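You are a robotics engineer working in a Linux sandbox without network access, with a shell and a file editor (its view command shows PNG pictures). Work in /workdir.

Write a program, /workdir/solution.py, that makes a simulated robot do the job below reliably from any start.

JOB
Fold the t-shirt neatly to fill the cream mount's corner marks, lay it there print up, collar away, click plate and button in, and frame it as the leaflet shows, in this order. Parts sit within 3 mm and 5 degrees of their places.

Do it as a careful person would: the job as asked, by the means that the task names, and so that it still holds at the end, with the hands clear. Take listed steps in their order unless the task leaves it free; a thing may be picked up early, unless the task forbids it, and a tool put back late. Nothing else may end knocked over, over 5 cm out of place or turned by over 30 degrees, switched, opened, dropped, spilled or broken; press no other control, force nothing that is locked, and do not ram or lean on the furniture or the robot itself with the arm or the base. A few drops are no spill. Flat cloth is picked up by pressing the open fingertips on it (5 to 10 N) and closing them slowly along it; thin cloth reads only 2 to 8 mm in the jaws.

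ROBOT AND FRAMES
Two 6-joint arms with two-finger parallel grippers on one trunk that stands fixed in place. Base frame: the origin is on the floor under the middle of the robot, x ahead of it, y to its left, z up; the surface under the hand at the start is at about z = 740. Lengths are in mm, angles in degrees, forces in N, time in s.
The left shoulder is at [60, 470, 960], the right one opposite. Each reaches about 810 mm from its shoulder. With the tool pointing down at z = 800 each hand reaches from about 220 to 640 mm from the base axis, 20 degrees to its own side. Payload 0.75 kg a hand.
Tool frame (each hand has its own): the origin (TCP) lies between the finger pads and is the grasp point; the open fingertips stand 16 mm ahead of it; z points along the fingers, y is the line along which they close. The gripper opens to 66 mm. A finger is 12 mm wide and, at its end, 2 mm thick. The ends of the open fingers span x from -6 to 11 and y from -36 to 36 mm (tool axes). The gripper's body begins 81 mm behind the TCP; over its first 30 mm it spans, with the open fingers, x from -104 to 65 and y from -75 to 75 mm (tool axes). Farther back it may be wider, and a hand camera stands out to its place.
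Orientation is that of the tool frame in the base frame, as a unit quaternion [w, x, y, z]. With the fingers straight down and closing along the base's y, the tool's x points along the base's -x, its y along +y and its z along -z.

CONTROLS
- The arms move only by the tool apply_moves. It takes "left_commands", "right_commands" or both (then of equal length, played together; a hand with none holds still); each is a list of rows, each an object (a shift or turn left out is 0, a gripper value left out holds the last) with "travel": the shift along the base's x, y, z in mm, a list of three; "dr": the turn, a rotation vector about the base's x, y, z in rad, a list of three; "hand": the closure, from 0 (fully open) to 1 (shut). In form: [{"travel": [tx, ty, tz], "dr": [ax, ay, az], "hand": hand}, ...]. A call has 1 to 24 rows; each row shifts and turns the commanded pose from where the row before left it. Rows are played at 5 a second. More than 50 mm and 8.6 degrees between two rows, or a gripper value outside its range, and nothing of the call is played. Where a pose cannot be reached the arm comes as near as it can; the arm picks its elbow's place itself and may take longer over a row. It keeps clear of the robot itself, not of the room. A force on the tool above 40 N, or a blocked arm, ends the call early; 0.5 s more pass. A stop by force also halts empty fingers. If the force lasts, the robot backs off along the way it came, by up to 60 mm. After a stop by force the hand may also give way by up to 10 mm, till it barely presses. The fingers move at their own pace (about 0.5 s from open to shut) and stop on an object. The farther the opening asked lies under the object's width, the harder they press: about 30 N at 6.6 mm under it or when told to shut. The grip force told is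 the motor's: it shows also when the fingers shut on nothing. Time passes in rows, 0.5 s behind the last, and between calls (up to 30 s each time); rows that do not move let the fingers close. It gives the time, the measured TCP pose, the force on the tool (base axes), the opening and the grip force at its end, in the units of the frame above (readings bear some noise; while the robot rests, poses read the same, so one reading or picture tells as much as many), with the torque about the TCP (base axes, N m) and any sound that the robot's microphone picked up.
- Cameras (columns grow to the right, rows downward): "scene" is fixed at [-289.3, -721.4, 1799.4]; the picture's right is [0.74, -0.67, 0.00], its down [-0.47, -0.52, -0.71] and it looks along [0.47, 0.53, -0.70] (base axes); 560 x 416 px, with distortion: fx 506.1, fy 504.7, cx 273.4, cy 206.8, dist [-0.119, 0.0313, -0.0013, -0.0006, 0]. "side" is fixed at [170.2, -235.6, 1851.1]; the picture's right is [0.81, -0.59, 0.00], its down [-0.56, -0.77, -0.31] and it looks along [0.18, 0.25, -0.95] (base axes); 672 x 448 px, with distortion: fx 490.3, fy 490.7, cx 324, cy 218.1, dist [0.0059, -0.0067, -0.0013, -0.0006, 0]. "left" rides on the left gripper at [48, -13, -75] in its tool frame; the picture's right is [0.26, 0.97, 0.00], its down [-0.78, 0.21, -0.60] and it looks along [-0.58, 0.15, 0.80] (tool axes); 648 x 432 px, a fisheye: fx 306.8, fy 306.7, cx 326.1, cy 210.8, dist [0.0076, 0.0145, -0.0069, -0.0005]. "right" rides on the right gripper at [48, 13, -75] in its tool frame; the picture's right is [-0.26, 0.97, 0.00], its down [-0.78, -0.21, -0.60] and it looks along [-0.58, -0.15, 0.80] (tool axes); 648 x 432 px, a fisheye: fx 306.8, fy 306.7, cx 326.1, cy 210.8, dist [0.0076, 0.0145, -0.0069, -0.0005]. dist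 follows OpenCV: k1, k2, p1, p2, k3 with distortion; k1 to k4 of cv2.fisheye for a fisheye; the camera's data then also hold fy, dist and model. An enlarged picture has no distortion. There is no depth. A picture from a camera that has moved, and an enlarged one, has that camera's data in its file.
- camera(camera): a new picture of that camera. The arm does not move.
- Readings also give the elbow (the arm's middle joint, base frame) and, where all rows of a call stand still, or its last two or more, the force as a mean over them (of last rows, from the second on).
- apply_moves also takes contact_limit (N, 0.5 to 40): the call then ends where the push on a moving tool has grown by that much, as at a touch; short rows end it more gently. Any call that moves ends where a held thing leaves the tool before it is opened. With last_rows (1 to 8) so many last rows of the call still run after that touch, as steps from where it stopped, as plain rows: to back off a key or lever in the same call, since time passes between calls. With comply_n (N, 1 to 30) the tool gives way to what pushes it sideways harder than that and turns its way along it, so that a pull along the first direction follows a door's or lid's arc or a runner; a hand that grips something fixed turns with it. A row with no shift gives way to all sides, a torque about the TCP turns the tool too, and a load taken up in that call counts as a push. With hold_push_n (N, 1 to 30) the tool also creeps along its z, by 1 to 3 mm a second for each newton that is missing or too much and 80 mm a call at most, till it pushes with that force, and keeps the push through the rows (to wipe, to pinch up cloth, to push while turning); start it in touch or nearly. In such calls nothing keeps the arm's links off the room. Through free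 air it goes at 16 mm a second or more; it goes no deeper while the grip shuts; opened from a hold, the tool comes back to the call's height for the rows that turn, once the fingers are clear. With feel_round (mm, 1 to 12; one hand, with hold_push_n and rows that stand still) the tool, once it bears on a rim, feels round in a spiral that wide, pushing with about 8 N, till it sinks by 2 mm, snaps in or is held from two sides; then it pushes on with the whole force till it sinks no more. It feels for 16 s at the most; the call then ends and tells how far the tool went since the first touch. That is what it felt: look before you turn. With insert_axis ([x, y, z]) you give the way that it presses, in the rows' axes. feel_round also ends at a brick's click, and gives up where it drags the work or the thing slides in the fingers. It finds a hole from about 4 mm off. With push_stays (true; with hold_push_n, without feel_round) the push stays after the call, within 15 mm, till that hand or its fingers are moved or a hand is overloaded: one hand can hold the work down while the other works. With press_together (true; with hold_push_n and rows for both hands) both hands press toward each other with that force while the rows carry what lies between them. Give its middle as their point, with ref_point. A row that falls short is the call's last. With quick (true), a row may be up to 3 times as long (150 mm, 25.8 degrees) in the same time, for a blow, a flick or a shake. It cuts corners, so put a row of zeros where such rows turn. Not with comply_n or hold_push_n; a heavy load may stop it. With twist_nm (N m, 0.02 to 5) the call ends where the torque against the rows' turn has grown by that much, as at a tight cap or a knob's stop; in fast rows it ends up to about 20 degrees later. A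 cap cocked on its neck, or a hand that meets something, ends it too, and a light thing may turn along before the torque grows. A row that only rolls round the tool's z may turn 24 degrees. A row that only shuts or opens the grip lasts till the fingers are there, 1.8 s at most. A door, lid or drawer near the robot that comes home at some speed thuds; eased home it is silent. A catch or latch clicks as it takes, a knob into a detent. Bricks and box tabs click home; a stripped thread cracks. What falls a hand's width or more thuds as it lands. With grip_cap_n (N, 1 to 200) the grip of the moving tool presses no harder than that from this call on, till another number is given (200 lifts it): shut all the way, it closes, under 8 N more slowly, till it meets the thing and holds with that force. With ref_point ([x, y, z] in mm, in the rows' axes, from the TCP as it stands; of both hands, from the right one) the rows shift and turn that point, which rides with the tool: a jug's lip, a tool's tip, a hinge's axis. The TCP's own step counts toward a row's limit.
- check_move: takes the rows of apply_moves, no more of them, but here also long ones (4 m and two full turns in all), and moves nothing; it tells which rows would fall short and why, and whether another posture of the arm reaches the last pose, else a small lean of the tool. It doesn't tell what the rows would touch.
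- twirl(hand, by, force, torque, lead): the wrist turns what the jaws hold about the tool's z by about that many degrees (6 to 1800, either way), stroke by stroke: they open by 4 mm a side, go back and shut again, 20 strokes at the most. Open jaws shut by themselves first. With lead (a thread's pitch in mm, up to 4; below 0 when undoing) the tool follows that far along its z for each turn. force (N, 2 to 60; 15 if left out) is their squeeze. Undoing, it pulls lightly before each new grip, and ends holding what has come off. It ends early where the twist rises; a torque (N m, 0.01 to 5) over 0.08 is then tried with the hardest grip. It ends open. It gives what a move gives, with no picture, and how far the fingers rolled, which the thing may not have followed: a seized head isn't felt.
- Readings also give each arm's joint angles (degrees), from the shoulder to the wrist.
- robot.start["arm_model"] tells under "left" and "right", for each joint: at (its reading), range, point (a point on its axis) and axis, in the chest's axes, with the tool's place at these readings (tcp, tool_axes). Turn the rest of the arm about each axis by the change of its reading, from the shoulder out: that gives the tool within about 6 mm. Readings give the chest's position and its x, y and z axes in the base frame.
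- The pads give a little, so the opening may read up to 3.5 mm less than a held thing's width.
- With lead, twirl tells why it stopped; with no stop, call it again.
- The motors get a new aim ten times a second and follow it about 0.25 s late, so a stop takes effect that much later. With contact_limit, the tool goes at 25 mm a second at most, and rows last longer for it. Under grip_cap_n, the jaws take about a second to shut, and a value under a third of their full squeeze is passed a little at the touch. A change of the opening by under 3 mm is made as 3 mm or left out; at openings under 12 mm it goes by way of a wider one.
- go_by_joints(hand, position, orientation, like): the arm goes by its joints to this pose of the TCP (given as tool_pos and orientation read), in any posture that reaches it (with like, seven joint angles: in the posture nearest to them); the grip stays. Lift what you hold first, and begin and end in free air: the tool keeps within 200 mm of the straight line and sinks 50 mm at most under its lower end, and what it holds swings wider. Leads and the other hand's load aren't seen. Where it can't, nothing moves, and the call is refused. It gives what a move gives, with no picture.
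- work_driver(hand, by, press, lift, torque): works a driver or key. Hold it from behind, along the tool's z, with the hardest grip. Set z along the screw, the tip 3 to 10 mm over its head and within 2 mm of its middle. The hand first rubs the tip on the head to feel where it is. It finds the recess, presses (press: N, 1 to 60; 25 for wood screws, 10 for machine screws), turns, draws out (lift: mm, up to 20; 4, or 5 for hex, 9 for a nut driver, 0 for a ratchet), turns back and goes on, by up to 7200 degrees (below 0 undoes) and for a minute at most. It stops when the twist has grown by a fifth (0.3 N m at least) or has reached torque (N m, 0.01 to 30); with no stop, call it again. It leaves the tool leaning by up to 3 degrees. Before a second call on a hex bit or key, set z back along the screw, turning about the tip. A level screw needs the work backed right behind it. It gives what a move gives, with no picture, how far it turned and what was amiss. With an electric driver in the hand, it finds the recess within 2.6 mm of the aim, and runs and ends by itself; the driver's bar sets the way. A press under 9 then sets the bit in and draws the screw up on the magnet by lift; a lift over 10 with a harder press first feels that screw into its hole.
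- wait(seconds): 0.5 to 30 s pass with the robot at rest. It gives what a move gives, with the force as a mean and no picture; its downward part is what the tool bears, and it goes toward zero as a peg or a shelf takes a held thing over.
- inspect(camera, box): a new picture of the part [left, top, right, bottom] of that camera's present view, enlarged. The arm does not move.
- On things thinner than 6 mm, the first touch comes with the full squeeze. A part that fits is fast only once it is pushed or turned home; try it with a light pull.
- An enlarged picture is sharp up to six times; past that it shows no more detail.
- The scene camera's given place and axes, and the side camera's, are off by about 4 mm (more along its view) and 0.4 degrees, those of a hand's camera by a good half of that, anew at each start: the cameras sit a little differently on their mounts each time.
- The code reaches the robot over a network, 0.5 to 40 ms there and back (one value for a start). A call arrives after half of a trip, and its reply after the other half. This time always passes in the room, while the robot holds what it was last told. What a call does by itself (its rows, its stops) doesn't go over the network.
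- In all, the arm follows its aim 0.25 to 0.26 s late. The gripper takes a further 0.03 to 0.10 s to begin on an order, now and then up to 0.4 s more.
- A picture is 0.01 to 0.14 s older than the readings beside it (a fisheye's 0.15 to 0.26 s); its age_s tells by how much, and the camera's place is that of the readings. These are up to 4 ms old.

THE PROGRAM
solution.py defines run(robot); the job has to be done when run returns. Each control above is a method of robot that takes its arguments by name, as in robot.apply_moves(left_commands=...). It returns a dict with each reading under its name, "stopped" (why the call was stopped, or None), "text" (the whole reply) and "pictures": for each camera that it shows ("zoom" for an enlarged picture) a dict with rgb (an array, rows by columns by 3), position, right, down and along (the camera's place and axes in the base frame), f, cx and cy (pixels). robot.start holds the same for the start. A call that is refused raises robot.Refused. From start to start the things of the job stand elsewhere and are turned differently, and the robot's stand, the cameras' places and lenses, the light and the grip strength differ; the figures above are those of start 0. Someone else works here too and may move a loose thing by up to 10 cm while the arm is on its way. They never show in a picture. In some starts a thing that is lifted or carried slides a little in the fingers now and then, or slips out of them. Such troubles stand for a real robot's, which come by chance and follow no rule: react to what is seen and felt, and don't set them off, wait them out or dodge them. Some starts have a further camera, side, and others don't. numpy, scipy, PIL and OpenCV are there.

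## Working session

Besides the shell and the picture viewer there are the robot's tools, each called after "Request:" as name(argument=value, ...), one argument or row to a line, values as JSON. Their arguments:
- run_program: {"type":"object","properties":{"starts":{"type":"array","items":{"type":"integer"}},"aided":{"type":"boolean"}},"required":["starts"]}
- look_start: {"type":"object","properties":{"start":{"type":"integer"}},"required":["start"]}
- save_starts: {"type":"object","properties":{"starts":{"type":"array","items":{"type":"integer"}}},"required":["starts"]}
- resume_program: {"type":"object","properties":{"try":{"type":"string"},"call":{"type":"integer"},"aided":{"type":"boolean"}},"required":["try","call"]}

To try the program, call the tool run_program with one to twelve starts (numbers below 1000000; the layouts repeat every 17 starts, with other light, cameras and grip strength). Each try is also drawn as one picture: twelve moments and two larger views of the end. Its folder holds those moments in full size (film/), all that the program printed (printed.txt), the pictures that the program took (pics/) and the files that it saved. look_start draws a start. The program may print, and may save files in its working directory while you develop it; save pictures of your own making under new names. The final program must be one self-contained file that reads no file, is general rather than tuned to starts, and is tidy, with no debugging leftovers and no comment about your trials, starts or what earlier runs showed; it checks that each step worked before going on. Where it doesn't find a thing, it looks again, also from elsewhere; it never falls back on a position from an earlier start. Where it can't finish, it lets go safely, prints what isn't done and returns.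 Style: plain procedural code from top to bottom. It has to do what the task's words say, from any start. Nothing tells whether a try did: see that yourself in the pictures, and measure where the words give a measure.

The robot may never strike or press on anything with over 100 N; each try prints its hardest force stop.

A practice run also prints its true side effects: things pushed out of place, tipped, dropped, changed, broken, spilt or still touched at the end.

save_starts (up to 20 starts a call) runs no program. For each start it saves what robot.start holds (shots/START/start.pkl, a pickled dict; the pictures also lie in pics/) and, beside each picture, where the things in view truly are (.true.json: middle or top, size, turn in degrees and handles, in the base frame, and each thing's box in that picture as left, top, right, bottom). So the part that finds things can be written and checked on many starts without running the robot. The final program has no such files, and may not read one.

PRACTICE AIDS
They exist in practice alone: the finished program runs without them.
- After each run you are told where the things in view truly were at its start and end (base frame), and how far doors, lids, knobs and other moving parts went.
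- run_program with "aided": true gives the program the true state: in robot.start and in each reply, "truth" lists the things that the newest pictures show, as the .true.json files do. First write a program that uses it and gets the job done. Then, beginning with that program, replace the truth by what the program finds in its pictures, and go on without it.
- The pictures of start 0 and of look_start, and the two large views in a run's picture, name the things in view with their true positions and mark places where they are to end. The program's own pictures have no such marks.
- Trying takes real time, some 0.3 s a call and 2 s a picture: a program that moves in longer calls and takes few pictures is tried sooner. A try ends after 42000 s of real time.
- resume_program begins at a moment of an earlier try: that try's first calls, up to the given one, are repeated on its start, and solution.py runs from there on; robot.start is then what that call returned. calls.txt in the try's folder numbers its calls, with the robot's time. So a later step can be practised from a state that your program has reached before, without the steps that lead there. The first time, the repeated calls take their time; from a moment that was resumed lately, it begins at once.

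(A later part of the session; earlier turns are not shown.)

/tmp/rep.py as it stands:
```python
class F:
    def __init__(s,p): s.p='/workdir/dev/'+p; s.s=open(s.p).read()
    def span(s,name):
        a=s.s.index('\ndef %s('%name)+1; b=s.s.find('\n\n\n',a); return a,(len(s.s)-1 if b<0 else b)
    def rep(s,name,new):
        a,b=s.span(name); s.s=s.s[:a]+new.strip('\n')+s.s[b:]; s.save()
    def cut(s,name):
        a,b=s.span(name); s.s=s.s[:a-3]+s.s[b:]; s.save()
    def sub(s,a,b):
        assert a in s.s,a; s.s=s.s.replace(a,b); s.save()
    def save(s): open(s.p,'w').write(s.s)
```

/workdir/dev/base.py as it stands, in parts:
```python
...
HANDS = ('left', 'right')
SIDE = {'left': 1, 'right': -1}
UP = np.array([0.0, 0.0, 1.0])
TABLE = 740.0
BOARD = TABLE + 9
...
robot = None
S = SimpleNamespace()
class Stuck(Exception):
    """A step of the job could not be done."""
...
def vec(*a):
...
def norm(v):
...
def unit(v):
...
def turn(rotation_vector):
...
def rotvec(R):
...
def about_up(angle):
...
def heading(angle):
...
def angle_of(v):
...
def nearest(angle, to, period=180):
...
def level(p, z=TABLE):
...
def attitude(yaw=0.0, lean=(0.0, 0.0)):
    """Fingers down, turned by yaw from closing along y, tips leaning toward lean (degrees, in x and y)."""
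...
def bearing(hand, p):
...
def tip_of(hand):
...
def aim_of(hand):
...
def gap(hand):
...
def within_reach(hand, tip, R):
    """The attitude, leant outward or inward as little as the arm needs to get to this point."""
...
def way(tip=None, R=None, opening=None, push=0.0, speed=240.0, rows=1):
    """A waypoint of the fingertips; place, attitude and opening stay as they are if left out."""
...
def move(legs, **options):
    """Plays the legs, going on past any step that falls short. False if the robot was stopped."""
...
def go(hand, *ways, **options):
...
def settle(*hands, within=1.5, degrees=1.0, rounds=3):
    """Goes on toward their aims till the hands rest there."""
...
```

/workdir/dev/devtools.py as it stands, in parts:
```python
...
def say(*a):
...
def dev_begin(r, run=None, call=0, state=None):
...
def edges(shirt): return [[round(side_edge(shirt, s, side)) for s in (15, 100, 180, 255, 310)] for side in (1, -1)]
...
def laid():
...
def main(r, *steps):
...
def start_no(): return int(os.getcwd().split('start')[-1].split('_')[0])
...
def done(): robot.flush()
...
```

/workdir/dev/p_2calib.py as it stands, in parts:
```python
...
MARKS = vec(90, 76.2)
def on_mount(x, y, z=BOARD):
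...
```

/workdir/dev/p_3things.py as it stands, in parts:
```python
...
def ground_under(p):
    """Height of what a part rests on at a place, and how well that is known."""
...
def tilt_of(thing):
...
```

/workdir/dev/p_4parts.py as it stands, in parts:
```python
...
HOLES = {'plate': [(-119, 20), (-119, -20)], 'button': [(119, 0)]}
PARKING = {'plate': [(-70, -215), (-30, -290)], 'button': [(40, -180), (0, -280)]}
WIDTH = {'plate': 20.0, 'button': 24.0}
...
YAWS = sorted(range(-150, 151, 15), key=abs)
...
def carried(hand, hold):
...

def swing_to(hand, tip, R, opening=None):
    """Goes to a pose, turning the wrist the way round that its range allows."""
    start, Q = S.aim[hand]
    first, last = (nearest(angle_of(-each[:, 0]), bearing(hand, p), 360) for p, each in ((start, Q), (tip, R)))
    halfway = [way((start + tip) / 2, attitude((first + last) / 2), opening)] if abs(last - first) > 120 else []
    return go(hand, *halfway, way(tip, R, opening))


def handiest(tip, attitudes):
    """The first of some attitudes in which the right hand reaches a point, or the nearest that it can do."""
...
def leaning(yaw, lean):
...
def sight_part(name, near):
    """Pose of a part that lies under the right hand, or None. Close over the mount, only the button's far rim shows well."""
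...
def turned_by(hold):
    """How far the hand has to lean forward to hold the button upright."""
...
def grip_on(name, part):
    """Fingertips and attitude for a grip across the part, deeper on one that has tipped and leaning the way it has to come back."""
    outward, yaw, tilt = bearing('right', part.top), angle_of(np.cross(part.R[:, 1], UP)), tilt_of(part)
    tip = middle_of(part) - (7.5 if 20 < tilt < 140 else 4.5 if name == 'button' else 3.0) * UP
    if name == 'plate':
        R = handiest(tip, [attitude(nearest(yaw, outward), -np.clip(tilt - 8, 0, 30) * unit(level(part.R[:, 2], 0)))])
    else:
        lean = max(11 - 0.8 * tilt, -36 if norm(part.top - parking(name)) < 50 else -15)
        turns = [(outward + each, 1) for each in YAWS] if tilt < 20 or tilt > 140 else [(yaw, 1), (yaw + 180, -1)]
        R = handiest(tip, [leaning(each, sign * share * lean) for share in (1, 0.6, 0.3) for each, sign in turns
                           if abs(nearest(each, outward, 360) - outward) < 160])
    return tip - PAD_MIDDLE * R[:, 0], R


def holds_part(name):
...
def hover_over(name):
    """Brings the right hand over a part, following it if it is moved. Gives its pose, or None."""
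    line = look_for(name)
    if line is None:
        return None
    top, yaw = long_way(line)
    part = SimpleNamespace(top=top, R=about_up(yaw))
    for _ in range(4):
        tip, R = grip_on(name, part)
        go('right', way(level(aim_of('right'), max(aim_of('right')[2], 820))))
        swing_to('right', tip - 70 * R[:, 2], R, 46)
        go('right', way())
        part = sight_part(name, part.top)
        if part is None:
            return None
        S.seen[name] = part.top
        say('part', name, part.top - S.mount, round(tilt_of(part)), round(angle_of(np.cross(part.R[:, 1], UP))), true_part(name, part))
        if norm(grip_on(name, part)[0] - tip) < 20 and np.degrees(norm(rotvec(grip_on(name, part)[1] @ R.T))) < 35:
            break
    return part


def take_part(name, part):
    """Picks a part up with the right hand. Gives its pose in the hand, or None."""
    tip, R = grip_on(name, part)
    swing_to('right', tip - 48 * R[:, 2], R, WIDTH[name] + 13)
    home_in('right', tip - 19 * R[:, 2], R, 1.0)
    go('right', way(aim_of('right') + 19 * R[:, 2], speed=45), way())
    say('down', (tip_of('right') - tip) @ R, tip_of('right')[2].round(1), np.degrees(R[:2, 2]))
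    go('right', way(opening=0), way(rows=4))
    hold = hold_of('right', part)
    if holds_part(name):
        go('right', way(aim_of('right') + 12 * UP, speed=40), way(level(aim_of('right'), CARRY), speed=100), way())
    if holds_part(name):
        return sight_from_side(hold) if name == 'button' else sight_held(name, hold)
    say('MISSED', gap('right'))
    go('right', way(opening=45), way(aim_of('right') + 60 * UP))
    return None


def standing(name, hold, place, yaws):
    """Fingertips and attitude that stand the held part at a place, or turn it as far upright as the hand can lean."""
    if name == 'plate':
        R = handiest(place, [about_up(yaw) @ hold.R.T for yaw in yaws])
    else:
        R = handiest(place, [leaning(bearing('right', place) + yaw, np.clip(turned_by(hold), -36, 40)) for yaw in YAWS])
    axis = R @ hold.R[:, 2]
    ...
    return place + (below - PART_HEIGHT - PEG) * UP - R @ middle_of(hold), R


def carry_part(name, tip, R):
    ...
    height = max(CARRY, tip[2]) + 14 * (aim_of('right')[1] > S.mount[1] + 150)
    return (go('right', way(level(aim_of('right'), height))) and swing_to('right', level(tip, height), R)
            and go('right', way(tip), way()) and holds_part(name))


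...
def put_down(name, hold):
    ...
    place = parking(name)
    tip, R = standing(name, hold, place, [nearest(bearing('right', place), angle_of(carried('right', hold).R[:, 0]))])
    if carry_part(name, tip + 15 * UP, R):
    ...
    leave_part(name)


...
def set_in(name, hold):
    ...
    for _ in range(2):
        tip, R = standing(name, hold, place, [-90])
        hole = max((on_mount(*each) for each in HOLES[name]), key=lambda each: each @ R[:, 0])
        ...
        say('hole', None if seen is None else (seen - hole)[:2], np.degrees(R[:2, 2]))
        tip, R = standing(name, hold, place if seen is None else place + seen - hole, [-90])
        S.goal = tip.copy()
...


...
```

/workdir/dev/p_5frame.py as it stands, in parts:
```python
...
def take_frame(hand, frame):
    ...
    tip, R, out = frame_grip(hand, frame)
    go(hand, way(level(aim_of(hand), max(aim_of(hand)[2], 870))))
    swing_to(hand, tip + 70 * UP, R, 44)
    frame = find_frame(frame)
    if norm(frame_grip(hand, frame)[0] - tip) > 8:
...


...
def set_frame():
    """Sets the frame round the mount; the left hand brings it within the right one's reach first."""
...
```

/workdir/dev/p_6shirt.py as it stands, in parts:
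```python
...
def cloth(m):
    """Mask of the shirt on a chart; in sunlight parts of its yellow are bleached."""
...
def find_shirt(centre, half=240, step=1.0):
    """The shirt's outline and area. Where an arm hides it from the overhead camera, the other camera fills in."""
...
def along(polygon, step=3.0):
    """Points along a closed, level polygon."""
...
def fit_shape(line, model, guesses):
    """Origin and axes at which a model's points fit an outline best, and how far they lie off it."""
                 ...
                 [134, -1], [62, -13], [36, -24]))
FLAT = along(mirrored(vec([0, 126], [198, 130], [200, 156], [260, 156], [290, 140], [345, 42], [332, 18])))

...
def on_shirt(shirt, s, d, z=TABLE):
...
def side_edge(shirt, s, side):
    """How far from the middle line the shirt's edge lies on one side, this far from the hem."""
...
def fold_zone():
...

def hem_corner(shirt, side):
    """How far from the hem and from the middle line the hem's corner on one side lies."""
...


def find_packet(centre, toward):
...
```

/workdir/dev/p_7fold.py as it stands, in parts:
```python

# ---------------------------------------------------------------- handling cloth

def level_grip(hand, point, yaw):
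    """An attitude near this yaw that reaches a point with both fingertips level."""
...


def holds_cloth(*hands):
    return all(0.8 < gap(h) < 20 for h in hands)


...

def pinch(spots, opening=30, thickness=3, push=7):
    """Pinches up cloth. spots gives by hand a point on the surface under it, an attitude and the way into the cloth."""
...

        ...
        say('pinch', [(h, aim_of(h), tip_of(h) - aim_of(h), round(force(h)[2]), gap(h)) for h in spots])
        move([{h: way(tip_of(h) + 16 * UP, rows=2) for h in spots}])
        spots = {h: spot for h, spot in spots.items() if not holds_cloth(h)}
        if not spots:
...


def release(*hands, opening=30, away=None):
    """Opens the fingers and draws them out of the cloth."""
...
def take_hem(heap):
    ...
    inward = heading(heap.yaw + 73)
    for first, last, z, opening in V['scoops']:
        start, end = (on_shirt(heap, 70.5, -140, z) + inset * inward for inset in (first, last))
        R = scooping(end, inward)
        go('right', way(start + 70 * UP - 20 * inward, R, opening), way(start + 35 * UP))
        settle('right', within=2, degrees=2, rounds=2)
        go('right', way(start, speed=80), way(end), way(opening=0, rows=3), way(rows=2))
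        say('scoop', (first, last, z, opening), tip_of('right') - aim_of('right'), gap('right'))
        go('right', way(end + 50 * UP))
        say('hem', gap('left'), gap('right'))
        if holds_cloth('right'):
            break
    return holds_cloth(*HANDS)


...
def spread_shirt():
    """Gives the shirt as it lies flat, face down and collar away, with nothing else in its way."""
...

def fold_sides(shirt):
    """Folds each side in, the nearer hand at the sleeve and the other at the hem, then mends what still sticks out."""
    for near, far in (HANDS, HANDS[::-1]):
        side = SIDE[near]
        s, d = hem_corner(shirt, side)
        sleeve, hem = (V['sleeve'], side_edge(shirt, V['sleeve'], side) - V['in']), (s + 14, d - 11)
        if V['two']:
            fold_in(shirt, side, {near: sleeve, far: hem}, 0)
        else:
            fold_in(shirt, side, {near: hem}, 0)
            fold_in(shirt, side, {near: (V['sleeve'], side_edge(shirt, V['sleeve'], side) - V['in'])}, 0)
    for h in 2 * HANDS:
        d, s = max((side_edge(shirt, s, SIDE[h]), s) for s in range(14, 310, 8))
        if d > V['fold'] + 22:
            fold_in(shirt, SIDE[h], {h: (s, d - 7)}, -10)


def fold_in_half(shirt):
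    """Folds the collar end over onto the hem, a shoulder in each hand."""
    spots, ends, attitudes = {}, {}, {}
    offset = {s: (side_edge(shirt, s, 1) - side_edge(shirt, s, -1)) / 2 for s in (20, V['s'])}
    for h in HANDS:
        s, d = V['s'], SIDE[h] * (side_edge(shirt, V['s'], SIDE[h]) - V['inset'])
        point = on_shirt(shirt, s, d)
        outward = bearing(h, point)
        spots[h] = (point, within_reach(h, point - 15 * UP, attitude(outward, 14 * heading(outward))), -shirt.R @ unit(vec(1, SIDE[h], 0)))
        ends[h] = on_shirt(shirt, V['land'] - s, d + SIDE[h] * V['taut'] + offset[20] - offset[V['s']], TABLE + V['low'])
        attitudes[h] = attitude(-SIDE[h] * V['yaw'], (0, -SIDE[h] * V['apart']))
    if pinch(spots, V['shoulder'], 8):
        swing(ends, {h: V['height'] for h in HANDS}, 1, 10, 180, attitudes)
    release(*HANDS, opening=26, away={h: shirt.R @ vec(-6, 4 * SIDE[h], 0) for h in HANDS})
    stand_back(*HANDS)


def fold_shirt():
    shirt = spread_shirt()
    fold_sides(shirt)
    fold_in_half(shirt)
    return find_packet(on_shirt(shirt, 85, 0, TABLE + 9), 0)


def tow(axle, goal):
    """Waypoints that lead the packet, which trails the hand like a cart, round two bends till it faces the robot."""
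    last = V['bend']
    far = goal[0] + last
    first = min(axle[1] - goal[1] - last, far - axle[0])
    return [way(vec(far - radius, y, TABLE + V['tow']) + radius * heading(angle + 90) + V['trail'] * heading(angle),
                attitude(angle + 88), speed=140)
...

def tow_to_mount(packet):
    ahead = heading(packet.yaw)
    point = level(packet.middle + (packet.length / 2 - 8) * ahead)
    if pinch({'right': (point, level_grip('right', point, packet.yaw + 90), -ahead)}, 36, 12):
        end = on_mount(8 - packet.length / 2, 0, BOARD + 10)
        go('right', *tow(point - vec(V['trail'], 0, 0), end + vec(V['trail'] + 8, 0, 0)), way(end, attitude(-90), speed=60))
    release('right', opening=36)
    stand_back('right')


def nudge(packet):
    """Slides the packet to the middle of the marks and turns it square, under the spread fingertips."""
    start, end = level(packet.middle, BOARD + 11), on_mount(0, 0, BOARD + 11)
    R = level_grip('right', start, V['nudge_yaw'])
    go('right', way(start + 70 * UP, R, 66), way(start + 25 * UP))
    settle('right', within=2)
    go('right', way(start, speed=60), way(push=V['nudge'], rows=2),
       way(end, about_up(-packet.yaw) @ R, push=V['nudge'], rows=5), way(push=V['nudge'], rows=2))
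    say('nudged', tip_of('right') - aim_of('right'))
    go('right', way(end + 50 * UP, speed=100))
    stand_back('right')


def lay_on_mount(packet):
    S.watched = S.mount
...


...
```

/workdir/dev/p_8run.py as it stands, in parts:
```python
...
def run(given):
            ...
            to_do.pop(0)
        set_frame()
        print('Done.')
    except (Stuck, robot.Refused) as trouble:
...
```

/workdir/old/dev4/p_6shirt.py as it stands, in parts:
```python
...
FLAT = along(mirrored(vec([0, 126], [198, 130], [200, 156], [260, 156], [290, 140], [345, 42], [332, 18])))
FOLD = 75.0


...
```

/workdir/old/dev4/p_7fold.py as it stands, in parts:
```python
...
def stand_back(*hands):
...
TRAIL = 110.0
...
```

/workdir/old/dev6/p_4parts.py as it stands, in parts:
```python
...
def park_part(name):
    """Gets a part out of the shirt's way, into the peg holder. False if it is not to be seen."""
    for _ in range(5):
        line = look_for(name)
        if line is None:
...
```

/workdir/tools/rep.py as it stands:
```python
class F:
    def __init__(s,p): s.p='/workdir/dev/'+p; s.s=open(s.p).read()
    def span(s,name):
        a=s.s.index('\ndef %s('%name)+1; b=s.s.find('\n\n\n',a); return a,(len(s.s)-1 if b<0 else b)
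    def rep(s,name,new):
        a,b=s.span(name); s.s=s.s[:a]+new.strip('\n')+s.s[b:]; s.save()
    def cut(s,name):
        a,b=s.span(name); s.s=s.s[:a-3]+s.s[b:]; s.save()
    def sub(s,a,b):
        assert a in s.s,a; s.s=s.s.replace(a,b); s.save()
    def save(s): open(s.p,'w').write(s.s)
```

View /tmp/m.png

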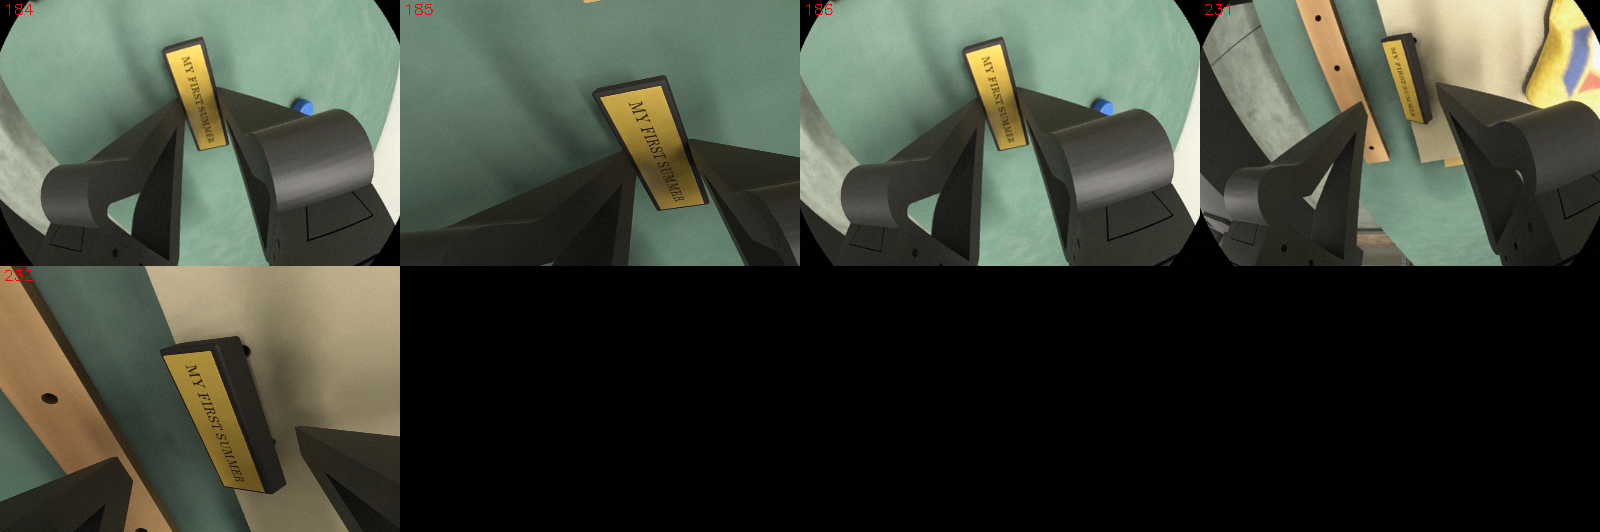

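```bash
cd /workdir; mkdir -p old/dev7; cp dev/*.py old/dev7/; python3 - <<'E'
exec(open('/workdir/tools/rep.py').read())
f=F('base.py')
f.rep('plan','''
def wrist_turn(hand, start, end):
    """The turn about the vertical between two poses, the way round that the wrist's range allows."""
    first, last = (nearest(angle_of(-R[:, 0]), bearing(hand, tip), 360) for tip, R, *_ in (start, end))
    return last - first


def plan(legs):
    """Poses, openings and pushes, row by row, for legs that each give a waypoint by hand. The hands keep in step."""
    hands = [h for h in HANDS if any(h in leg for leg in legs)]
    at = {h: (*S.aim[h], S.opening[h], S.push[h]) for h in hands}
    steps = []
    for leg in legs:
        to = {**at, **{h: tuple(old if new is None else new for old, new in zip(at[h], w.state)) for h, w in leg.items()}}
        spin = {h: wrist_turn(h, at[h], to[h]) for h in hands}
        lean = {h: rotvec(about_up(-spin[h]) @ to[h][1] @ at[h][1].T) for h in hands}
        n = int(np.ceil(max(max(w.rows, norm(to[h][0] - at[h][0]) * 5 / w.speed - 1e-6, np.hypot(spin[h], np.degrees(norm(lean[h]))) / 8)
                            for h, w in leg.items())))
        for s in np.arange(1, n + 1) / n:
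            step = {}
            for h in hands:
                tip, opening, push = (at[h][i] + s * (to[h][i] - at[h][i]) for i in (0, 2, 3))
                step[h] = (tip, within_reach(h, tip, about_up(s * spin[h]) @ turn(s * lean[h]) @ at[h][1]), opening, push)
            steps.append(step)
        at = to
    return steps
''')
f=F('p_4parts.py')
f.cut('swing_to')
f.sub('''        go('right', way(level(aim_of('right'), max(aim_of('right')[2], 820))))
        swing_to('right', tip - 70 * R[:, 2], R, 46)
        go('right', way())
        part = sight_part(name, part.top)
        if part is None:
            return None
''','''        go('right', way(level(aim_of('right'), max(aim_of('right')[2], 820))), way(tip - 70 * R[:, 2], R, 46), way())
        before, part = part, sight_part(name, part.top)
        if part is None:
            return None
''')
f.sub('''        if norm(grip_on(name, part)[0] - tip) < 20 and np.degrees(norm(rotvec(grip_on(name, part)[1] @ R.T))) < 35:
''','''        may_roll = name == 'button' and 20 < tilt_of(part) < 140
        if norm(part.top - before.top) < (2.5 if may_roll else 20) and np.degrees(norm(rotvec(grip_on(name, part)[1] @ R.T))) < 35:
''')
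f.sub('''    for _ in range(4):
        tip, R = grip_on(name, part)''','''    for _ in range(5):
        tip, R = grip_on(name, part)''')
f.sub("swing_to('right', tip - 48 * R[:, 2], R, WIDTH[name] + 13)","go('right', way(tip - 48 * R[:, 2], R, WIDTH[name] + 13))")
f.sub("(7.5 if 20 < tilt < 140 else 4.5 if name == 'button' else 3.0)","(7.5 if 20 < tilt < 140 else 3.5)")
f.sub('''    return (go('right', way(level(aim_of('right'), height))) and swing_to('right', level(tip, height), R)
            and go('right', way(tip), way()) and holds_part(name))''','''    return go('right', way(level(aim_of('right'), height)), way(level(tip, height), R), way(tip), way()) and holds_part(name)''')
f.sub('''def standing(name, hold, place, yaws):''','''def standing(name, hold, place, yaw):''')
f.sub("R = handiest(place, [about_up(yaw) @ hold.R.T for yaw in yaws])","R = within_reach('right', place, about_up(yaw) @ hold.R.T)")
f.sub("[leaning(bearing('right', place) + yaw, np.clip(turned_by(hold), -36, 40)) for yaw in YAWS]","[leaning(bearing('right', place) + each, np.clip(turned_by(hold), -36, 40)) for each in YAWS]")
f.sub("[nearest(bearing('right', place), angle_of(carried('right', hold).R[:, 0]))])","bearing('right', place) + 180 * (hold.R[0, 0] > 0))")
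f.sub("place, [-90])","place, -90)")
f.sub("hole, [-90])","hole, -90)")
f.sub("'plate': [(-70, -215), (-30, -290)]","'plate': [(-40, -255), (-10, -340)]")
f.sub("'button': [(40, -180), (0, -280)]","'button': [(40, -180), (30, -290)]")
f=F('p_5frame.py')
f.sub('''    go(hand, way(level(aim_of(hand), max(aim_of(hand)[2], 870))))
    swing_to(hand, tip + 70 * UP, R, 44)
''','''    go(hand, way(level(aim_of(hand), max(aim_of(hand)[2], 870))), way(tip + 70 * UP, R, 44))
''')
E
grep -n "swing_to" dev/*.py; python3 - <<'E'
import numpy as np
MT={0:(410,-247),1:(510,-248),2:(510,-348),3:(460,-198),4:(510,-448),5:(460,-298),8:(460,-498),14:(560,-398)}
for k,M in MT.items(): print(k,[round(float(np.hypot(M[0]+x-60,M[1]+y+470))) for x,y in [(-40,-255),(-10,-340),(40,-180),(30,-290),(-119,0),(119,0)]])
E
```

```text
0 [312, 360, 392, 386, 321, 519]
1 [411, 456, 492, 485, 399, 611]
2 [431, 491, 493, 509, 353, 582]
3 [360, 396, 450, 430, 391, 586]
4 [472, 543, 515, 550, 332, 569]
5 [369, 425, 440, 446, 329, 547]
8 [458, 536, 487, 535, 282, 520]
14 [495, 559, 551, 573, 388, 623]
```

```bash
cd /workdir; python3 - <<'E'
exec(open('/workdir/tools/rep.py').read())
f=F('p_6shirt.py')
f.sub('''FLAT = along(''','''FOLD = 75.0
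FLAT = along(''')
f.sub('''def hem_corner(shirt, side):''','''def follow(shirt, folded):
    """Measures the shirt anew after the sides of these hands have been folded in."""
    right, left = (FOLD if h in folded else np.inf for h in HANDS[::-1])
    shirt.line = find_shirt(fold_zone()).line
    vars(shirt).update(vars(fit_shape(shirt.line, np.clip(FLAT, (-np.inf, -right, 0), (np.inf, left, 0)), [(shirt.origin, shirt.R)])))
    say('edges', shirt.origin, round(angle_of(shirt.R[:, 0]), 1), edges(shirt))


def hem_corner(shirt, side):''')
f=F('p_7fold.py')
f.rep('holds_cloth','''
def holds_cloth(*hands, least=0.8):
    return all(least < gap(h) < 20 for h in hands)
''')
f.sub("def pinch(spots, opening=30, thickness=3, push=7):","def pinch(spots, opening, thickness=3, push=7):")
f.sub('''        move([{h: way(tip_of(h) + 16 * UP, rows=2) for h in spots}])
        spots = {h: spot for h, spot in spots.items() if not holds_cloth(h)}''','''        move([{h: way(tip_of(h) + 16 * UP + 10 * inward, rows=2) for h, (_, _, inward) in spots.items()}])
        spots = {h: spot for h, spot in spots.items() if not holds_cloth(h, least=min(thickness / 4, 1.8))}''')
f.rep('swing','''
def swing(ends, heights, n, speed, pointed=1):
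    """Carries what the hands hold over to their end poses in pointed arcs, which do not drag the cloth. False if it slips."""
    starts = {h: S.aim[h] for h in ends}
    legs = []
    for t in np.linspace(0, np.pi, n + 1)[1:]:
        s = (1 - np.cos(t)) / 2
        rise = (1 - pointed) * np.sin(t) + pointed * (1 - abs(2 * s - 1))
        legs.append({h: way(tip + s * (ends[h][0] - tip) + rise * heights[h] * UP, turn(s * rotvec(ends[h][1] @ R.T)) @ R, speed=speed)
                     for h, (tip, R) in starts.items()})
    return move(legs) and holds_cloth(*ends)
''')
f.sub('''    for first, last, z, opening in V['scoops']:
        start, end = (on_shirt(heap, 70.5, -140, z) + inset * inward for inset in (first, last))
''','''    depth = 0
    for _ in range(4):
        start, end = (on_shirt(heap, 70.5, -140, 766 - 4.5 * depth) + (inset + 3 * depth) * inward for inset in (8, 14))
''')
f.sub("way(start + 70 * UP - 20 * inward, R, opening)","way(start + 70 * UP - 20 * inward, R, 38 + 3 * depth)")
f.sub('''        say('scoop', (first, last, z, opening), tip_of('right') - aim_of('right'), gap('right'))
        go('right', way(end + 50 * UP))
        say('hem', gap('left'), gap('right'))
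        if holds_cloth('right'):
            break
    return holds_cloth(*HANDS)
''','''        say('scoop', depth, tip_of('right') - aim_of('right'), gap('right'))
        if gap('right') > 3.7:
            go('right', way(opening=30, rows=2), way(start - 15 * inward + 10 * UP, speed=80))
            depth -= 0.8
        elif go('right', way(end + 50 * UP)) and holds_cloth('right'):
            say('hem', gap('left'), gap('right'))
            return holds_cloth('left')
        else:
            depth += 1
    return False
''')
f.rep('fold_in','''
def fold_in(shirt, side, grips, crease):
    """Folds one side of the shirt in. grips tells by hand how far from the hem and from the middle it is taken."""
    yaw, inward = angle_of(shirt.R[:, 0]), -side * shirt.R[:, 1]
    spots, ends, heights = {}, {}, {}
    for h, (s, d) in grips.items():
        point = on_shirt(shirt, s, side * d)
        R = level_grip(h, point, yaw - side * 15 * (s > 100))
        spots[h], heights[h] = (point, R, inward), V['arc'] * (d - crease)
        ends[h] = (on_shirt(shirt, s + 4 * (s > 100), side * (2 * crease - d), TABLE + 18), R)
    if pinch(spots, 24):
        swing(ends, heights, 6, 140, V['pointed'])
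    release(*grips, opening=22, away={h: 6 * inward for h in grips})
    stand_back(*grips)
''')
f.rep('fold_sides','''
def fold_sides(shirt):
    """Folds each side in, the nearer hand at the sleeve and the other at the hem. The bend takes up some cloth."""
    for near, far, folded in (('left', 'right', ['left']), ('right', 'left', HANDS)):
        side = SIDE[near]
        s, d = hem_corner(shirt, side)
        fold_in(shirt, side, {near: (242, side_edge(shirt, 242, side) - 22), far: (s + 14, d - 11)}, FOLD + V['loop'])
        follow(shirt, folded)


def mend_sides(shirt):
    """Folds in what still sticks out at the sides."""
    for h in 2 * HANDS:
        d, s = max((side_edge(shirt, s, SIDE[h]), s) for s in range(14, 310, 8))
        if d > FOLD + 20:
            say('MEND', h, s, d)
            fold_in(shirt, SIDE[h], {h: (s, d - 9)}, min(FOLD + 8, d - 25))
            follow(shirt, HANDS)
''')
f.rep('fold_in_half','''
def fold_in_half(shirt):
    """Folds the collar end over onto the hem, a shoulder in each hand. If one slips, the other lays it back."""
    lengths = [((shirt.line - shirt.origin) @ shirt.R)[:, 0] for _ in (0,)][0]
    hem, collar = np.percentile(lengths, 3), lengths.max()
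    s = collar - V['from_end']
    askew = np.diff([side_edge(shirt, each, 1) - side_edge(shirt, each, -1) for each in (s, hem + 25)])[0] / 2
    spots, ends = {}, {}
    for h in HANDS:
        d = SIDE[h] * (side_edge(shirt, s, SIDE[h]) - 9)
        point = on_shirt(shirt, s, d)
        outward = bearing(h, point)
        spots[h] = (point, within_reach(h, point - 15 * UP, attitude(outward, V['lean'] * heading(outward))), -shirt.R @ unit(vec(1, SIDE[h], 0)))
        ends[h] = (on_shirt(shirt, hem + V['land'], d + SIDE[h] * V['taut'] + askew, TABLE + 22), attitude(-SIDE[h] * V['yaw'], (0, -SIDE[h] * 29)))
    say('half', round(hem), round(collar), round(askew))
    if pinch(spots, 26, 8) and not swing(ends, dict.fromkeys(HANDS, 125), 10, 180):
        say('SLIPPED')
        height = 0.4 * norm((aim_of('left') - spots['left'][0])[:2]) - (aim_of('left')[2] - TABLE) / 2
        swing({h: (point + 14 * UP + 8 * shirt.R[:, 0], R) for h, (point, R, _) in spots.items()}, dict.fromkeys(HANDS, max(height, 0)), 10, 180)
    release(*HANDS, opening=26, away={h: shirt.R @ vec(-6, 4 * SIDE[h], 0) for h in HANDS})
    stand_back(*HANDS)
'''.replace("[((shirt.line - shirt.origin) @ shirt.R)[:, 0] for _ in (0,)][0]","(shirt.line - shirt.origin) @ shirt.R[:, 0]"))
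f.rep('fold_shirt','''
def fold_shirt():
    shirt = spread_shirt()
    fold_sides(shirt)
    for _ in range(3):
        mend_sides(shirt)
        fold_in_half(shirt)
        packet = find_packet(on_shirt(shirt, 85, 0, TABLE + 9), 0)
        if packet.length < 2 * MARKS[0] + 30:
            return packet
        follow(shirt, HANDS)
    raise Stuck('the shirt could not be folded in half')
''')
f.rep('tow','''
def tow_route(axle, goal):
    """Places and headings of a hand that leads the packet, which trails it like a cart, round two bends till it faces the robot."""
    far = goal[0] + BEND
    first = min(axle[1] - goal[1] - BEND, far - axle[0])
    return [(vec(far - radius, y, TABLE + 32) + radius * heading(angle + 90) + TRAIL * heading(angle), angle)
            for radius, y, start in ((first, axle[1] - first, 0), (BEND, goal[1] + BEND, -90)) for angle in np.linspace(start, start - 90, 13)]
''')
f.rep('tow_to_mount','''
def tow_to_mount(packet):
    """Draws the packet by its fold onto the mount, with half a turn. Where it slips, it is taken again."""
    lead = packet.length / 2 - 8
    route = tow_route(packet.middle + vec(lead - TRAIL, 0, 0), on_mount(TRAIL + 8 - lead, 0))
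    for _ in range(4):
        ahead = heading(packet.yaw)
        point = level(packet.middle + (packet.length / 2 - 8) * ahead)
        point[2] = ground_under(point)[0]
        there = (pinch({'right': (point, level_grip('right', point, packet.yaw + 90), ahead * -0.5)}, 36, 12)
                 and go('right', *[way(place, attitude(angle + 88), speed=140) for place, angle in route],
                        way(on_mount(-lead, 0, BOARD + 10), attitude(-90), speed=60)) and holds_cloth('right'))
        at = tip_of('right')
        release('right', opening=36)
        stand_back('right')
        if there or norm((at - on_mount(-lead, 0))[:2]) < 25:
            return
        say('SLIPPED')
        route = route[np.argmin([norm(place - at) for place, _ in route]):]
        packet = find_packet(level(at - lead * heading(route[0][1]), TABLE + 9), route[0][1])
    raise Stuck('the shirt did not get to the mount')
''')
f.sub('''def level_grip(hand, point, yaw):''','''TRAIL, BEND = 100.0, 70.0


def level_grip(hand, point, yaw):''')
f.sub('''# ---------------------------------------------------------------- handling cloth

TRAIL''','''# ---------------------------------------------------------------- handling cloth

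TRAIL''')
f.rep('nudge','''
def nudge(packet):
    """Slides the packet to the middle of the marks and turns it square, under the spread fingertips."""
    start = level(packet.middle, BOARD + 11)
    end = start + 1.2 * level(S.mount - start, 0)
    R = level_grip('right', start, 0)
    go('right', way(start + 70 * UP, R, 66), way(start + 25 * UP))
    settle('right', within=2)
    go('right', way(start, speed=60), way(push=5, rows=2), way(end, about_up(-packet.yaw) @ R, push=5, speed=50, rows=5), way(push=5, rows=2))
    say('nudged', tip_of('right') - aim_of('right'))
    go('right', way(end + 50 * UP, speed=100))
    stand_back('right')
''')
f.rep('lay_on_mount','''
def square_up(within, degrees):
    """Sees to it that the packet lies in the corner marks."""
    for _ in range(5):
        packet = find_packet(on_mount(0, 0, BOARD + 9), 0)
        say('laid', laid())
        if norm((packet.middle - S.mount)[:2]) < within and abs(packet.yaw) < degrees:
            return
        nudge(packet)
        within, degrees = within + 1.5, degrees + 0.6
    raise Stuck('the shirt does not lie in the corner marks')


def lay_on_mount(packet):
    S.watched = S.mount
    tow_to_mount(packet)
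    S.shirt_laid = True
    square_up(4, 2)
''')
f=F('p_8run.py')
f.sub('''        set_frame()
''','''        square_up(10, 4.5)
        set_frame()
''')
E
cat > /tmp/e.py <<'E'
job = run
def run(r):
    global V, begin
    dev_begin(r); i=[0,1,2,3,4,5,8,9,12,13,14,15].index(start_no()%17)
    V=dict(arc=[.72,.9][i//2%2],pointed=[1,.5][i//4%2],loop=[8,12][i%2],from_end=[30,36][i//3%2],lean=22,land=[30,24][i//2%2],taut=3,yaw=[90,140,115][i%3])
    say(V)
    begin=lambda g: None
    main(r,lambda: job(robot)); done()
E
tools/b < /tmp/e.py; grep -n "V\[" dev/p_*.py | cut -c1-60; sed -n '/^def pinch/,/^def release/p' dev/p_7fold.py | head -5
```

```text
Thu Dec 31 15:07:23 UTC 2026
dev/p_7fold.py:153:        spots[h], heights[h] = (point, R,
dev/p_7fold.py:156:        swing(ends, heights, 6, 140, V['p
dev/p_7fold.py:166:        fold_in(shirt, side, {near: (242,
dev/p_7fold.py:184:    s = collar - V['from_end']
dev/p_7fold.py:191:        spots[h] = (point, within_reach(h
dev/p_7fold.py:192:        ends[h] = (on_shirt(shirt, hem + 
def pinch(spots, opening, thickness=3, push=7):
    """Pinches up cloth. spots gives by hand a point on the surface under it, an attitude and the way into the cloth."""
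    for attempt in range(3):
        def tips(width, rise, **options):
            return {h: way(touching(point + 4 * attempt * inward, R, width) + rise * UP, R, width, **options)
```

Request:
run_program(
  starts=[323,324,325,326,327,328,331,332,335,336,337,338],
  aided=true,
)

```text
start 323: the program ran to its end; ended at 364 s after 244 calls; force stops 0; side effects: none; picture: runs/049_start323/film.png
truly, at the start (base frame, mm): yellow baby t-shirt middle [451.0, 34.0, 763.0], its own corners (two of the hem, then the upper outer ends) [[493.0, -27.0, 775.0], [345.0, 8.0, 742.0], [461.0, 130.0, 741.0], [516.0, -16.0, 767.0]], the middle of its top edge [504.0, -27.0, 742.0], 25% lying open; open box frame middle [418.0, 362.0, 764.0], turned -8.0 degrees; keepsake plate middle [308.0, -364.0, 749.0], turned -121.0 degrees; keepsake button middle [310.0, -100.0, 748.0], turned 101.0 degrees; peg holder middle [233.0, -253.0, 744.0], turned -90.0 degrees; leaflet middle [734.0, 12.0, 873.0], turned -86.0 degrees
truly, at the end (base frame, mm): yellow baby t-shirt middle [400.0, -256.0, 761.0], its own corners (two of the hem, then the upper outer ends) [[482.0, -219.0, 759.0], [472.0, -276.0, 757.0], [414.0, -332.0, 761.0], [412.0, -160.0, 750.0]], the middle of its top edge [482.0, -254.0, 759.0], 29% lying open; open box frame middle [411.0, -246.0, 764.0], turned -90.0 degrees; keepsake plate middle [291.0, -248.0, 750.0], turned -90.0 degrees; keepsake button middle [529.0, -248.0, 751.0], turned 69.0 degrees
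Done.

start 324: the program ran to its end; ended at 660 s after 441 calls; force stops 0; side effects: none; picture: runs/049_start324/film.png
truly, at the start (base frame, mm): yellow baby t-shirt middle [513.0, 73.0, 763.0], its own corners (two of the hem, then the upper outer ends) [[569.0, 24.0, 775.0], [417.0, 22.0, 742.0], [499.0, 168.0, 741.0], [588.0, 41.0, 767.0]], the middle of its top edge [579.0, 28.0, 742.0], 25% lying open; open box frame middle [546.0, 376.0, 764.0], turned -80.0 degrees; keepsake plate middle [593.0, -114.0, 748.0], turned -100.0 degrees; keepsake button middle [363.0, -365.0, 748.0], turned 170.0 degrees; peg holder middle [333.0, -253.0, 744.0], turned -90.0 degrees
truly, at the end (base frame, mm): yellow baby t-shirt middle [495.0, -253.0, 761.0], its own corners (two of the hem, then the upper outer ends) [[590.0, -212.0, 764.0], [578.0, -282.0, 759.0], [486.0, -324.0, 764.0], [489.0, -173.0, 750.0]], the middle of its top edge [568.0, -251.0, 755.0], 31% lying open; open box frame middle [511.0, -247.0, 764.0], turned -90.0 degrees; keepsake plate middle [391.0, -247.0, 750.0], turned -90.0 degrees; keepsake button middle [629.0, -248.0, 751.0], turned 174.0 degrees
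Done.

start 325: the program ran to its end; ended at 426 s after 303 calls; force stops 0; side effects: none; picture: runs/049_start325/film.png
truly, at the start (base frame, mm): yellow baby t-shirt middle [536.0, 28.0, 763.0], its own corners (two of the hem, then the upper outer ends) [[577.0, -33.0, 775.0], [430.0, 4.0, 742.0], [546.0, 125.0, 741.0], [601.0, -21.0, 767.0]], the middle of its top edge [589.0, -32.0, 742.0], 25% lying open; open box frame middle [466.0, 253.0, 764.0], turned -93.0 degrees; keepsake plate middle [317.0, -222.0, 748.0], turned 51.0 degrees; keepsake button middle [371.0, -127.0, 748.0], turned -29.0 degrees; peg holder middle [333.0, -353.0, 744.0], turned -90.0 degrees; leaflet middle [777.0, -172.0, 873.0], turned -90.0 degrees
truly, at the end (base frame, mm): yellow baby t-shirt middle [496.0, -348.0, 762.0], its own corners (two of the hem, then the upper outer ends) [[588.0, -324.0, 765.0], [580.0, -406.0, 764.0], [491.0, -399.0, 759.0], [497.0, -291.0, 758.0]], the middle of its top edge [567.0, -363.0, 755.0], 29% lying open; open box frame middle [511.0, -347.0, 764.0], turned -90.0 degrees; keepsake plate middle [391.0, -348.0, 750.0], turned -90.0 degrees; keepsake button middle [629.0, -348.0, 751.0], turned -65.0 degrees
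Done.

start 326: the program ran to its end; ended at 588 s after 413 calls; force stops 0; side effects: none; picture: runs/049_start326/film.png
truly, at the start (base frame, mm): yellow baby t-shirt middle [463.0, 123.0, 763.0], its own corners (two of the hem, then the upper outer ends) [[519.0, 74.0, 775.0], [367.0, 72.0, 742.0], [449.0, 218.0, 741.0], [538.0, 91.0, 767.0]], the middle of its top edge [529.0, 78.0, 742.0], 25% lying open; open box frame middle [541.0, 405.0, 764.0], turned -4.0 degrees; keepsake plate middle [396.0, -79.0, 749.0], turned 90.0 degrees; keepsake button middle [275.0, -337.0, 748.0], turned -88.0 degrees; peg holder middle [283.0, -203.0, 744.0], turned -90.0 degrees
truly, at the end (base frame, mm): yellow baby t-shirt middle [447.0, -193.0, 761.0], its own corners (two of the hem, then the upper outer ends) [[526.0, -160.0, 760.0], [509.0, -230.0, 759.0], [458.0, -237.0, 757.0], [460.0, -174.0, 754.0]], the middle of its top edge [533.0, -185.0, 756.0], 28% lying open; open box frame middle [460.0, -198.0, 764.0], turned -90.0 degrees; keepsake plate middle [341.0, -198.0, 750.0], turned -90.0 degrees; keepsake button middle [579.0, -198.0, 751.0], turned -33.0 degrees
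Done.

start 327: the program ran to its end; ended at 651 s after 440 calls; force stops 0; side effects: none; picture: runs/049_start327/film.png
truly, at the start (base frame, mm): yellow baby t-shirt middle [513.0, -127.0, 763.0], its own corners (two of the hem, then the upper outer ends) [[569.0, -176.0, 775.0], [417.0, -177.0, 742.0], [499.0, -31.0, 741.0], [588.0, -159.0, 767.0]], the middle of its top edge [579.0, -172.0, 742.0], 25% lying open; open box frame middle [529.0, 120.0, 764.0], turned 92.0 degrees; keepsake plate middle [474.0, -260.0, 748.0], turned -100.0 degrees; keepsake button middle [317.0, -188.0, 748.0], turned -140.0 degrees; peg holder middle [333.0, -452.0, 744.0], turned -90.0 degrees
truly, at the end (base frame, mm): yellow baby t-shirt middle [495.0, -445.0, 763.0], its own corners (two of the hem, then the upper outer ends) [[582.0, -420.0, 766.0], [587.0, -500.0, 764.0], [477.0, -496.0, 768.0], [477.0, -382.0, 759.0]], the middle of its top edge [569.0, -465.0, 755.0], 26% lying open; open box frame middle [511.0, -447.0, 764.0], turned 90.0 degrees; keepsake plate middle [391.0, -447.0, 750.0], turned -90.0 degrees; keepsake button middle [629.0, -447.0, 751.0], turned 176.0 degrees; peg holder middle [333.0, -452.0, 744.0], turned -90.0 degrees
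Done.

start 328: the program ran to its end; ended at 387 s after 249 calls; force stops 0; side effects: none; picture: runs/049_start328/film.png
truly, at the start (base frame, mm): yellow baby t-shirt middle [470.0, -33.0, 763.0], its own corners (two of the hem, then the upper outer ends) [[535.0, -68.0, 774.0], [391.0, -110.0, 752.0], [435.0, 62.0, 741.0], [553.0, -45.0, 767.0]], the middle of its top edge [545.0, -64.0, 742.0], 26% lying open; open box frame middle [450.0, 295.0, 764.0], turned 5.0 degrees; keepsake plate middle [409.0, -146.0, 747.0], turned -103.0 degrees; keepsake button middle [318.0, -327.0, 748.0], turned 86.0 degrees; peg holder middle [283.0, -302.0, 744.0], turned -90.0 degrees; leaflet middle [706.0, 1.0, 873.0], turned -92.0 degrees
truly, at the end (base frame, mm): yellow baby t-shirt middle [447.0, -298.0, 761.0], its own corners (two of the hem, then the upper outer ends) [[527.0, -230.0, 757.0], [531.0, -314.0, 763.0], [457.0, -356.0, 758.0], [431.0, -224.0, 759.0]], the middle of its top edge [522.0, -300.0, 756.0], 29% lying open; open box frame middle [422.0, 327.0, 764.0], turned -91.0 degrees; keepsake plate middle [421.0, -554.0, 748.0], turned 167.0 degrees; keepsake button middle [502.0, -479.0, 749.0], turned -112.0 degrees
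Not done: lay it on the mount, click the plate in, click the button in, set the frame (the shirt does not lie in the corner marks).

start 331: the program ran to its end; ended at 501 s after 351 calls; force stops 0; side effects: none; picture: runs/049_start331/film.png
truly, at the start (base frame, mm): yellow baby t-shirt middle [471.0, -216.0, 763.0], its own corners (two of the hem, then the upper outer ends) [[535.0, -253.0, 774.0], [386.0, -289.0, 745.0], [438.0, -122.0, 741.0], [553.0, -231.0, 767.0]], the middle of its top edge [545.0, -250.0, 742.0], 26% lying open; open box frame middle [428.0, 134.0, 764.0], turned 101.0 degrees; keepsake plate middle [401.0, -323.0, 748.0], turned 39.0 degrees; keepsake button middle [318.0, -117.0, 748.0], turned 48.0 degrees; peg holder middle [283.0, -503.0, 744.0], turned -90.0 degrees; leaflet middle [739.0, -115.0, 873.0], turned -96.0 degrees
truly, at the end (base frame, mm): yellow baby t-shirt middle [451.0, -500.0, 762.0], its own corners (two of the hem, then the upper outer ends) [[512.0, -453.0, 758.0], [533.0, -534.0, 763.0], [427.0, -571.0, 775.0], [473.0, -454.0, 754.0]], the middle of its top edge [529.0, -510.0, 757.0], 29% lying open; open box frame middle [459.0, -497.0, 764.0], turned 90.0 degrees; keepsake plate middle [341.0, -497.0, 750.0], turned -90.0 degrees; keepsake button middle [579.0, -498.0, 751.0], turned -11.0 degrees; peg holder middle [283.0, -503.0, 744.0], turned -90.0 degrees
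Done.

start 332: the program ran to its end; ended at 388 s after 265 calls; force stops 0; side effects: none; picture: runs/049_start332/film.png
truly, at the start (base frame, mm): yellow baby t-shirt middle [558.0, 34.0, 763.0], its own corners (two of the hem, then the upper outer ends) [[622.0, -2.0, 775.0], [474.0, -34.0, 742.0], [525.0, 126.0, 741.0], [638.0, 18.0, 767.0]], the middle of its top edge [632.0, 3.0, 742.0], 25% lying open; open box frame middle [482.0, 337.0, 764.0], turned 70.0 degrees; keepsake plate middle [387.0, -53.0, 748.0], turned -170.0 degrees; keepsake button middle [286.0, -380.0, 748.0], turned -54.0 degrees; peg holder middle [333.0, -252.0, 744.0], turned -90.0 degrees
truly, at the end (base frame, mm): yellow baby t-shirt middle [502.0, -253.0, 762.0], its own corners (two of the hem, then the upper outer ends) [[594.0, -187.0, 763.0], [588.0, -291.0, 763.0], [503.0, -329.0, 760.0], [516.0, -160.0, 752.0]], the middle of its top edge [573.0, -248.0, 755.0], 31% lying open; open box frame middle [511.0, -246.0, 764.0], turned 90.0 degrees; keepsake plate middle [391.0, -247.0, 750.0], turned -90.0 degrees; keepsake button middle [629.0, -247.0, 751.0], turned 6.0 degrees
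Done.

start 335: the program ran to its end; ended at 444 s after 316 calls; force stops 0; side effects: none; picture: runs/049_start335/film.png
truly, at the start (base frame, mm): yellow baby t-shirt middle [463.0, 123.0, 763.0], its own corners (two of the hem, then the upper outer ends) [[519.0, 74.0, 775.0], [367.0, 73.0, 742.0], [449.0, 219.0, 741.0], [538.0, 91.0, 767.0]], the middle of its top edge [529.0, 78.0, 742.0], 25% lying open; open box frame middle [491.0, 406.0, 764.0], turned 97.0 degrees; keepsake plate middle [543.0, -59.0, 748.0], turned 2.0 degrees; keepsake button middle [302.0, -327.0, 748.0], turned -3.0 degrees; peg holder middle [283.0, -202.0, 744.0], turned -90.0 degrees
truly, at the end (base frame, mm): yellow baby t-shirt middle [448.0, -195.0, 762.0], its own corners (two of the hem, then the upper outer ends) [[544.0, -180.0, 757.0], [533.0, -215.0, 759.0], [435.0, -254.0, 758.0], [461.0, -148.0, 758.0]], the middle of its top edge [518.0, -187.0, 754.0], 26% lying open; open box frame middle [460.0, -196.0, 764.0], turned 90.0 degrees; keepsake plate middle [341.0, -197.0, 750.0], turned -90.0 degrees; keepsake button middle [579.0, -197.0, 751.0], turned 36.0 degrees
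Done.

start 336: the program ran to its end; ended at 384 s after 263 calls; force stops 0; side effects: none; picture: runs/049_start336/film.png
truly, at the start (base frame, mm): yellow baby t-shirt middle [463.0, 23.0, 763.0], its own corners (two of the hem, then the upper outer ends) [[519.0, -26.0, 775.0], [367.0, -28.0, 742.0], [449.0, 118.0, 741.0], [538.0, -9.0, 767.0]], the middle of its top edge [529.0, -22.0, 742.0], 25% lying open; open box frame middle [461.0, 260.0, 764.0], turned -87.0 degrees; keepsake plate middle [362.0, -185.0, 748.0], turned -11.0 degrees; keepsake button middle [306.0, -74.0, 748.0], turned -168.0 degrees; peg holder middle [283.0, -303.0, 744.0], turned -90.0 degrees
truly, at the end (base frame, mm): yellow baby t-shirt middle [449.0, -298.0, 761.0], its own corners (two of the hem, then the upper outer ends) [[538.0, -252.0, 762.0], [529.0, -334.0, 763.0], [451.0, -360.0, 757.0], [456.0, -228.0, 766.0]], the middle of its top edge [527.0, -307.0, 755.0], 30% lying open; open box frame middle [461.0, -296.0, 764.0], turned -90.0 degrees; keepsake plate middle [341.0, -298.0, 750.0], turned -90.0 degrees; keepsake button middle [579.0, -298.0, 751.0], turned 154.0 degrees
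Done.

start 337: the program ran to its end; ended at 362 s after 221 calls; force stops 0; side effects: none; picture: runs/049_start337/film.png
truly, at the start (base frame, mm): yellow baby t-shirt middle [555.0, -116.0, 763.0], its own corners (two of the hem, then the upper outer ends) [[609.0, -166.0, 775.0], [458.0, -164.0, 742.0], [543.0, -19.0, 741.0], [629.0, -149.0, 767.0]], the middle of its top edge [620.0, -163.0, 742.0], 25% lying open; open box frame middle [553.0, 200.0, 764.0], turned -2.0 degrees; keepsake plate middle [393.0, -148.0, 748.0], turned 61.0 degrees; keepsake button middle [359.0, -270.0, 748.0], turned 39.0 degrees; peg holder middle [383.0, -403.0, 744.0], turned -90.0 degrees
truly, at the end (base frame, mm): yellow baby t-shirt middle [549.0, -392.0, 763.0], its own corners (two of the hem, then the upper outer ends) [[639.0, -341.0, 754.0], [630.0, -420.0, 762.0], [519.0, -453.0, 769.0], [556.0, -335.0, 755.0]], the middle of its top edge [626.0, -394.0, 757.0], 28% lying open; open box frame middle [520.0, 319.0, 764.0], turned -90.0 degrees; keepsake plate middle [520.0, -651.0, 748.0], turned -22.0 degrees; keepsake button middle [603.0, -580.0, 749.0], turned -5.0 degrees; peg holder middle [383.0, -403.0, 744.0], turned -90.0 degrees
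Not done: lay it on the mount, click the plate in, click the button in, set the frame (the shirt does not lie in the corner marks).

start 338: the program ran to its end; ended at 554 s after 386 calls; force stops 0; side effects: none; picture: runs/049_start338/film.png
truly, at the start (base frame, mm): yellow baby t-shirt middle [501.0, -27.0, 763.0], its own corners (two of the hem, then the upper outer ends) [[560.0, -72.0, 775.0], [409.0, -84.0, 742.0], [480.0, 68.0, 741.0], [579.0, -53.0, 767.0]], the middle of its top edge [571.0, -68.0, 742.0], 25% lying open; open box frame middle [515.0, 319.0, 764.0], turned -91.0 degrees; keepsake plate middle [286.0, -33.0, 748.0], turned -102.0 degrees; keepsake button middle [300.0, -129.0, 748.0], turned 156.0 degrees; peg holder middle [283.0, -303.0, 744.0], turned -90.0 degrees; leaflet middle [754.0, -68.0, 873.0], turned -79.0 degrees
truly, at the end (base frame, mm): yellow baby t-shirt middle [448.0, -292.0, 762.0], its own corners (two of the hem, then the upper outer ends) [[513.0, -257.0, 757.0], [533.0, -339.0, 759.0], [430.0, -337.0, 766.0], [448.0, -273.0, 759.0]], the middle of its top edge [529.0, -300.0, 756.0], 28% lying open; open box frame middle [460.0, -296.0, 764.0], turned -90.0 degrees; keepsake plate middle [341.0, -298.0, 750.0], turned -90.0 degrees; keepsake button middle [579.0, -298.0, 751.0], turned 118.0 degrees
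Done.
```

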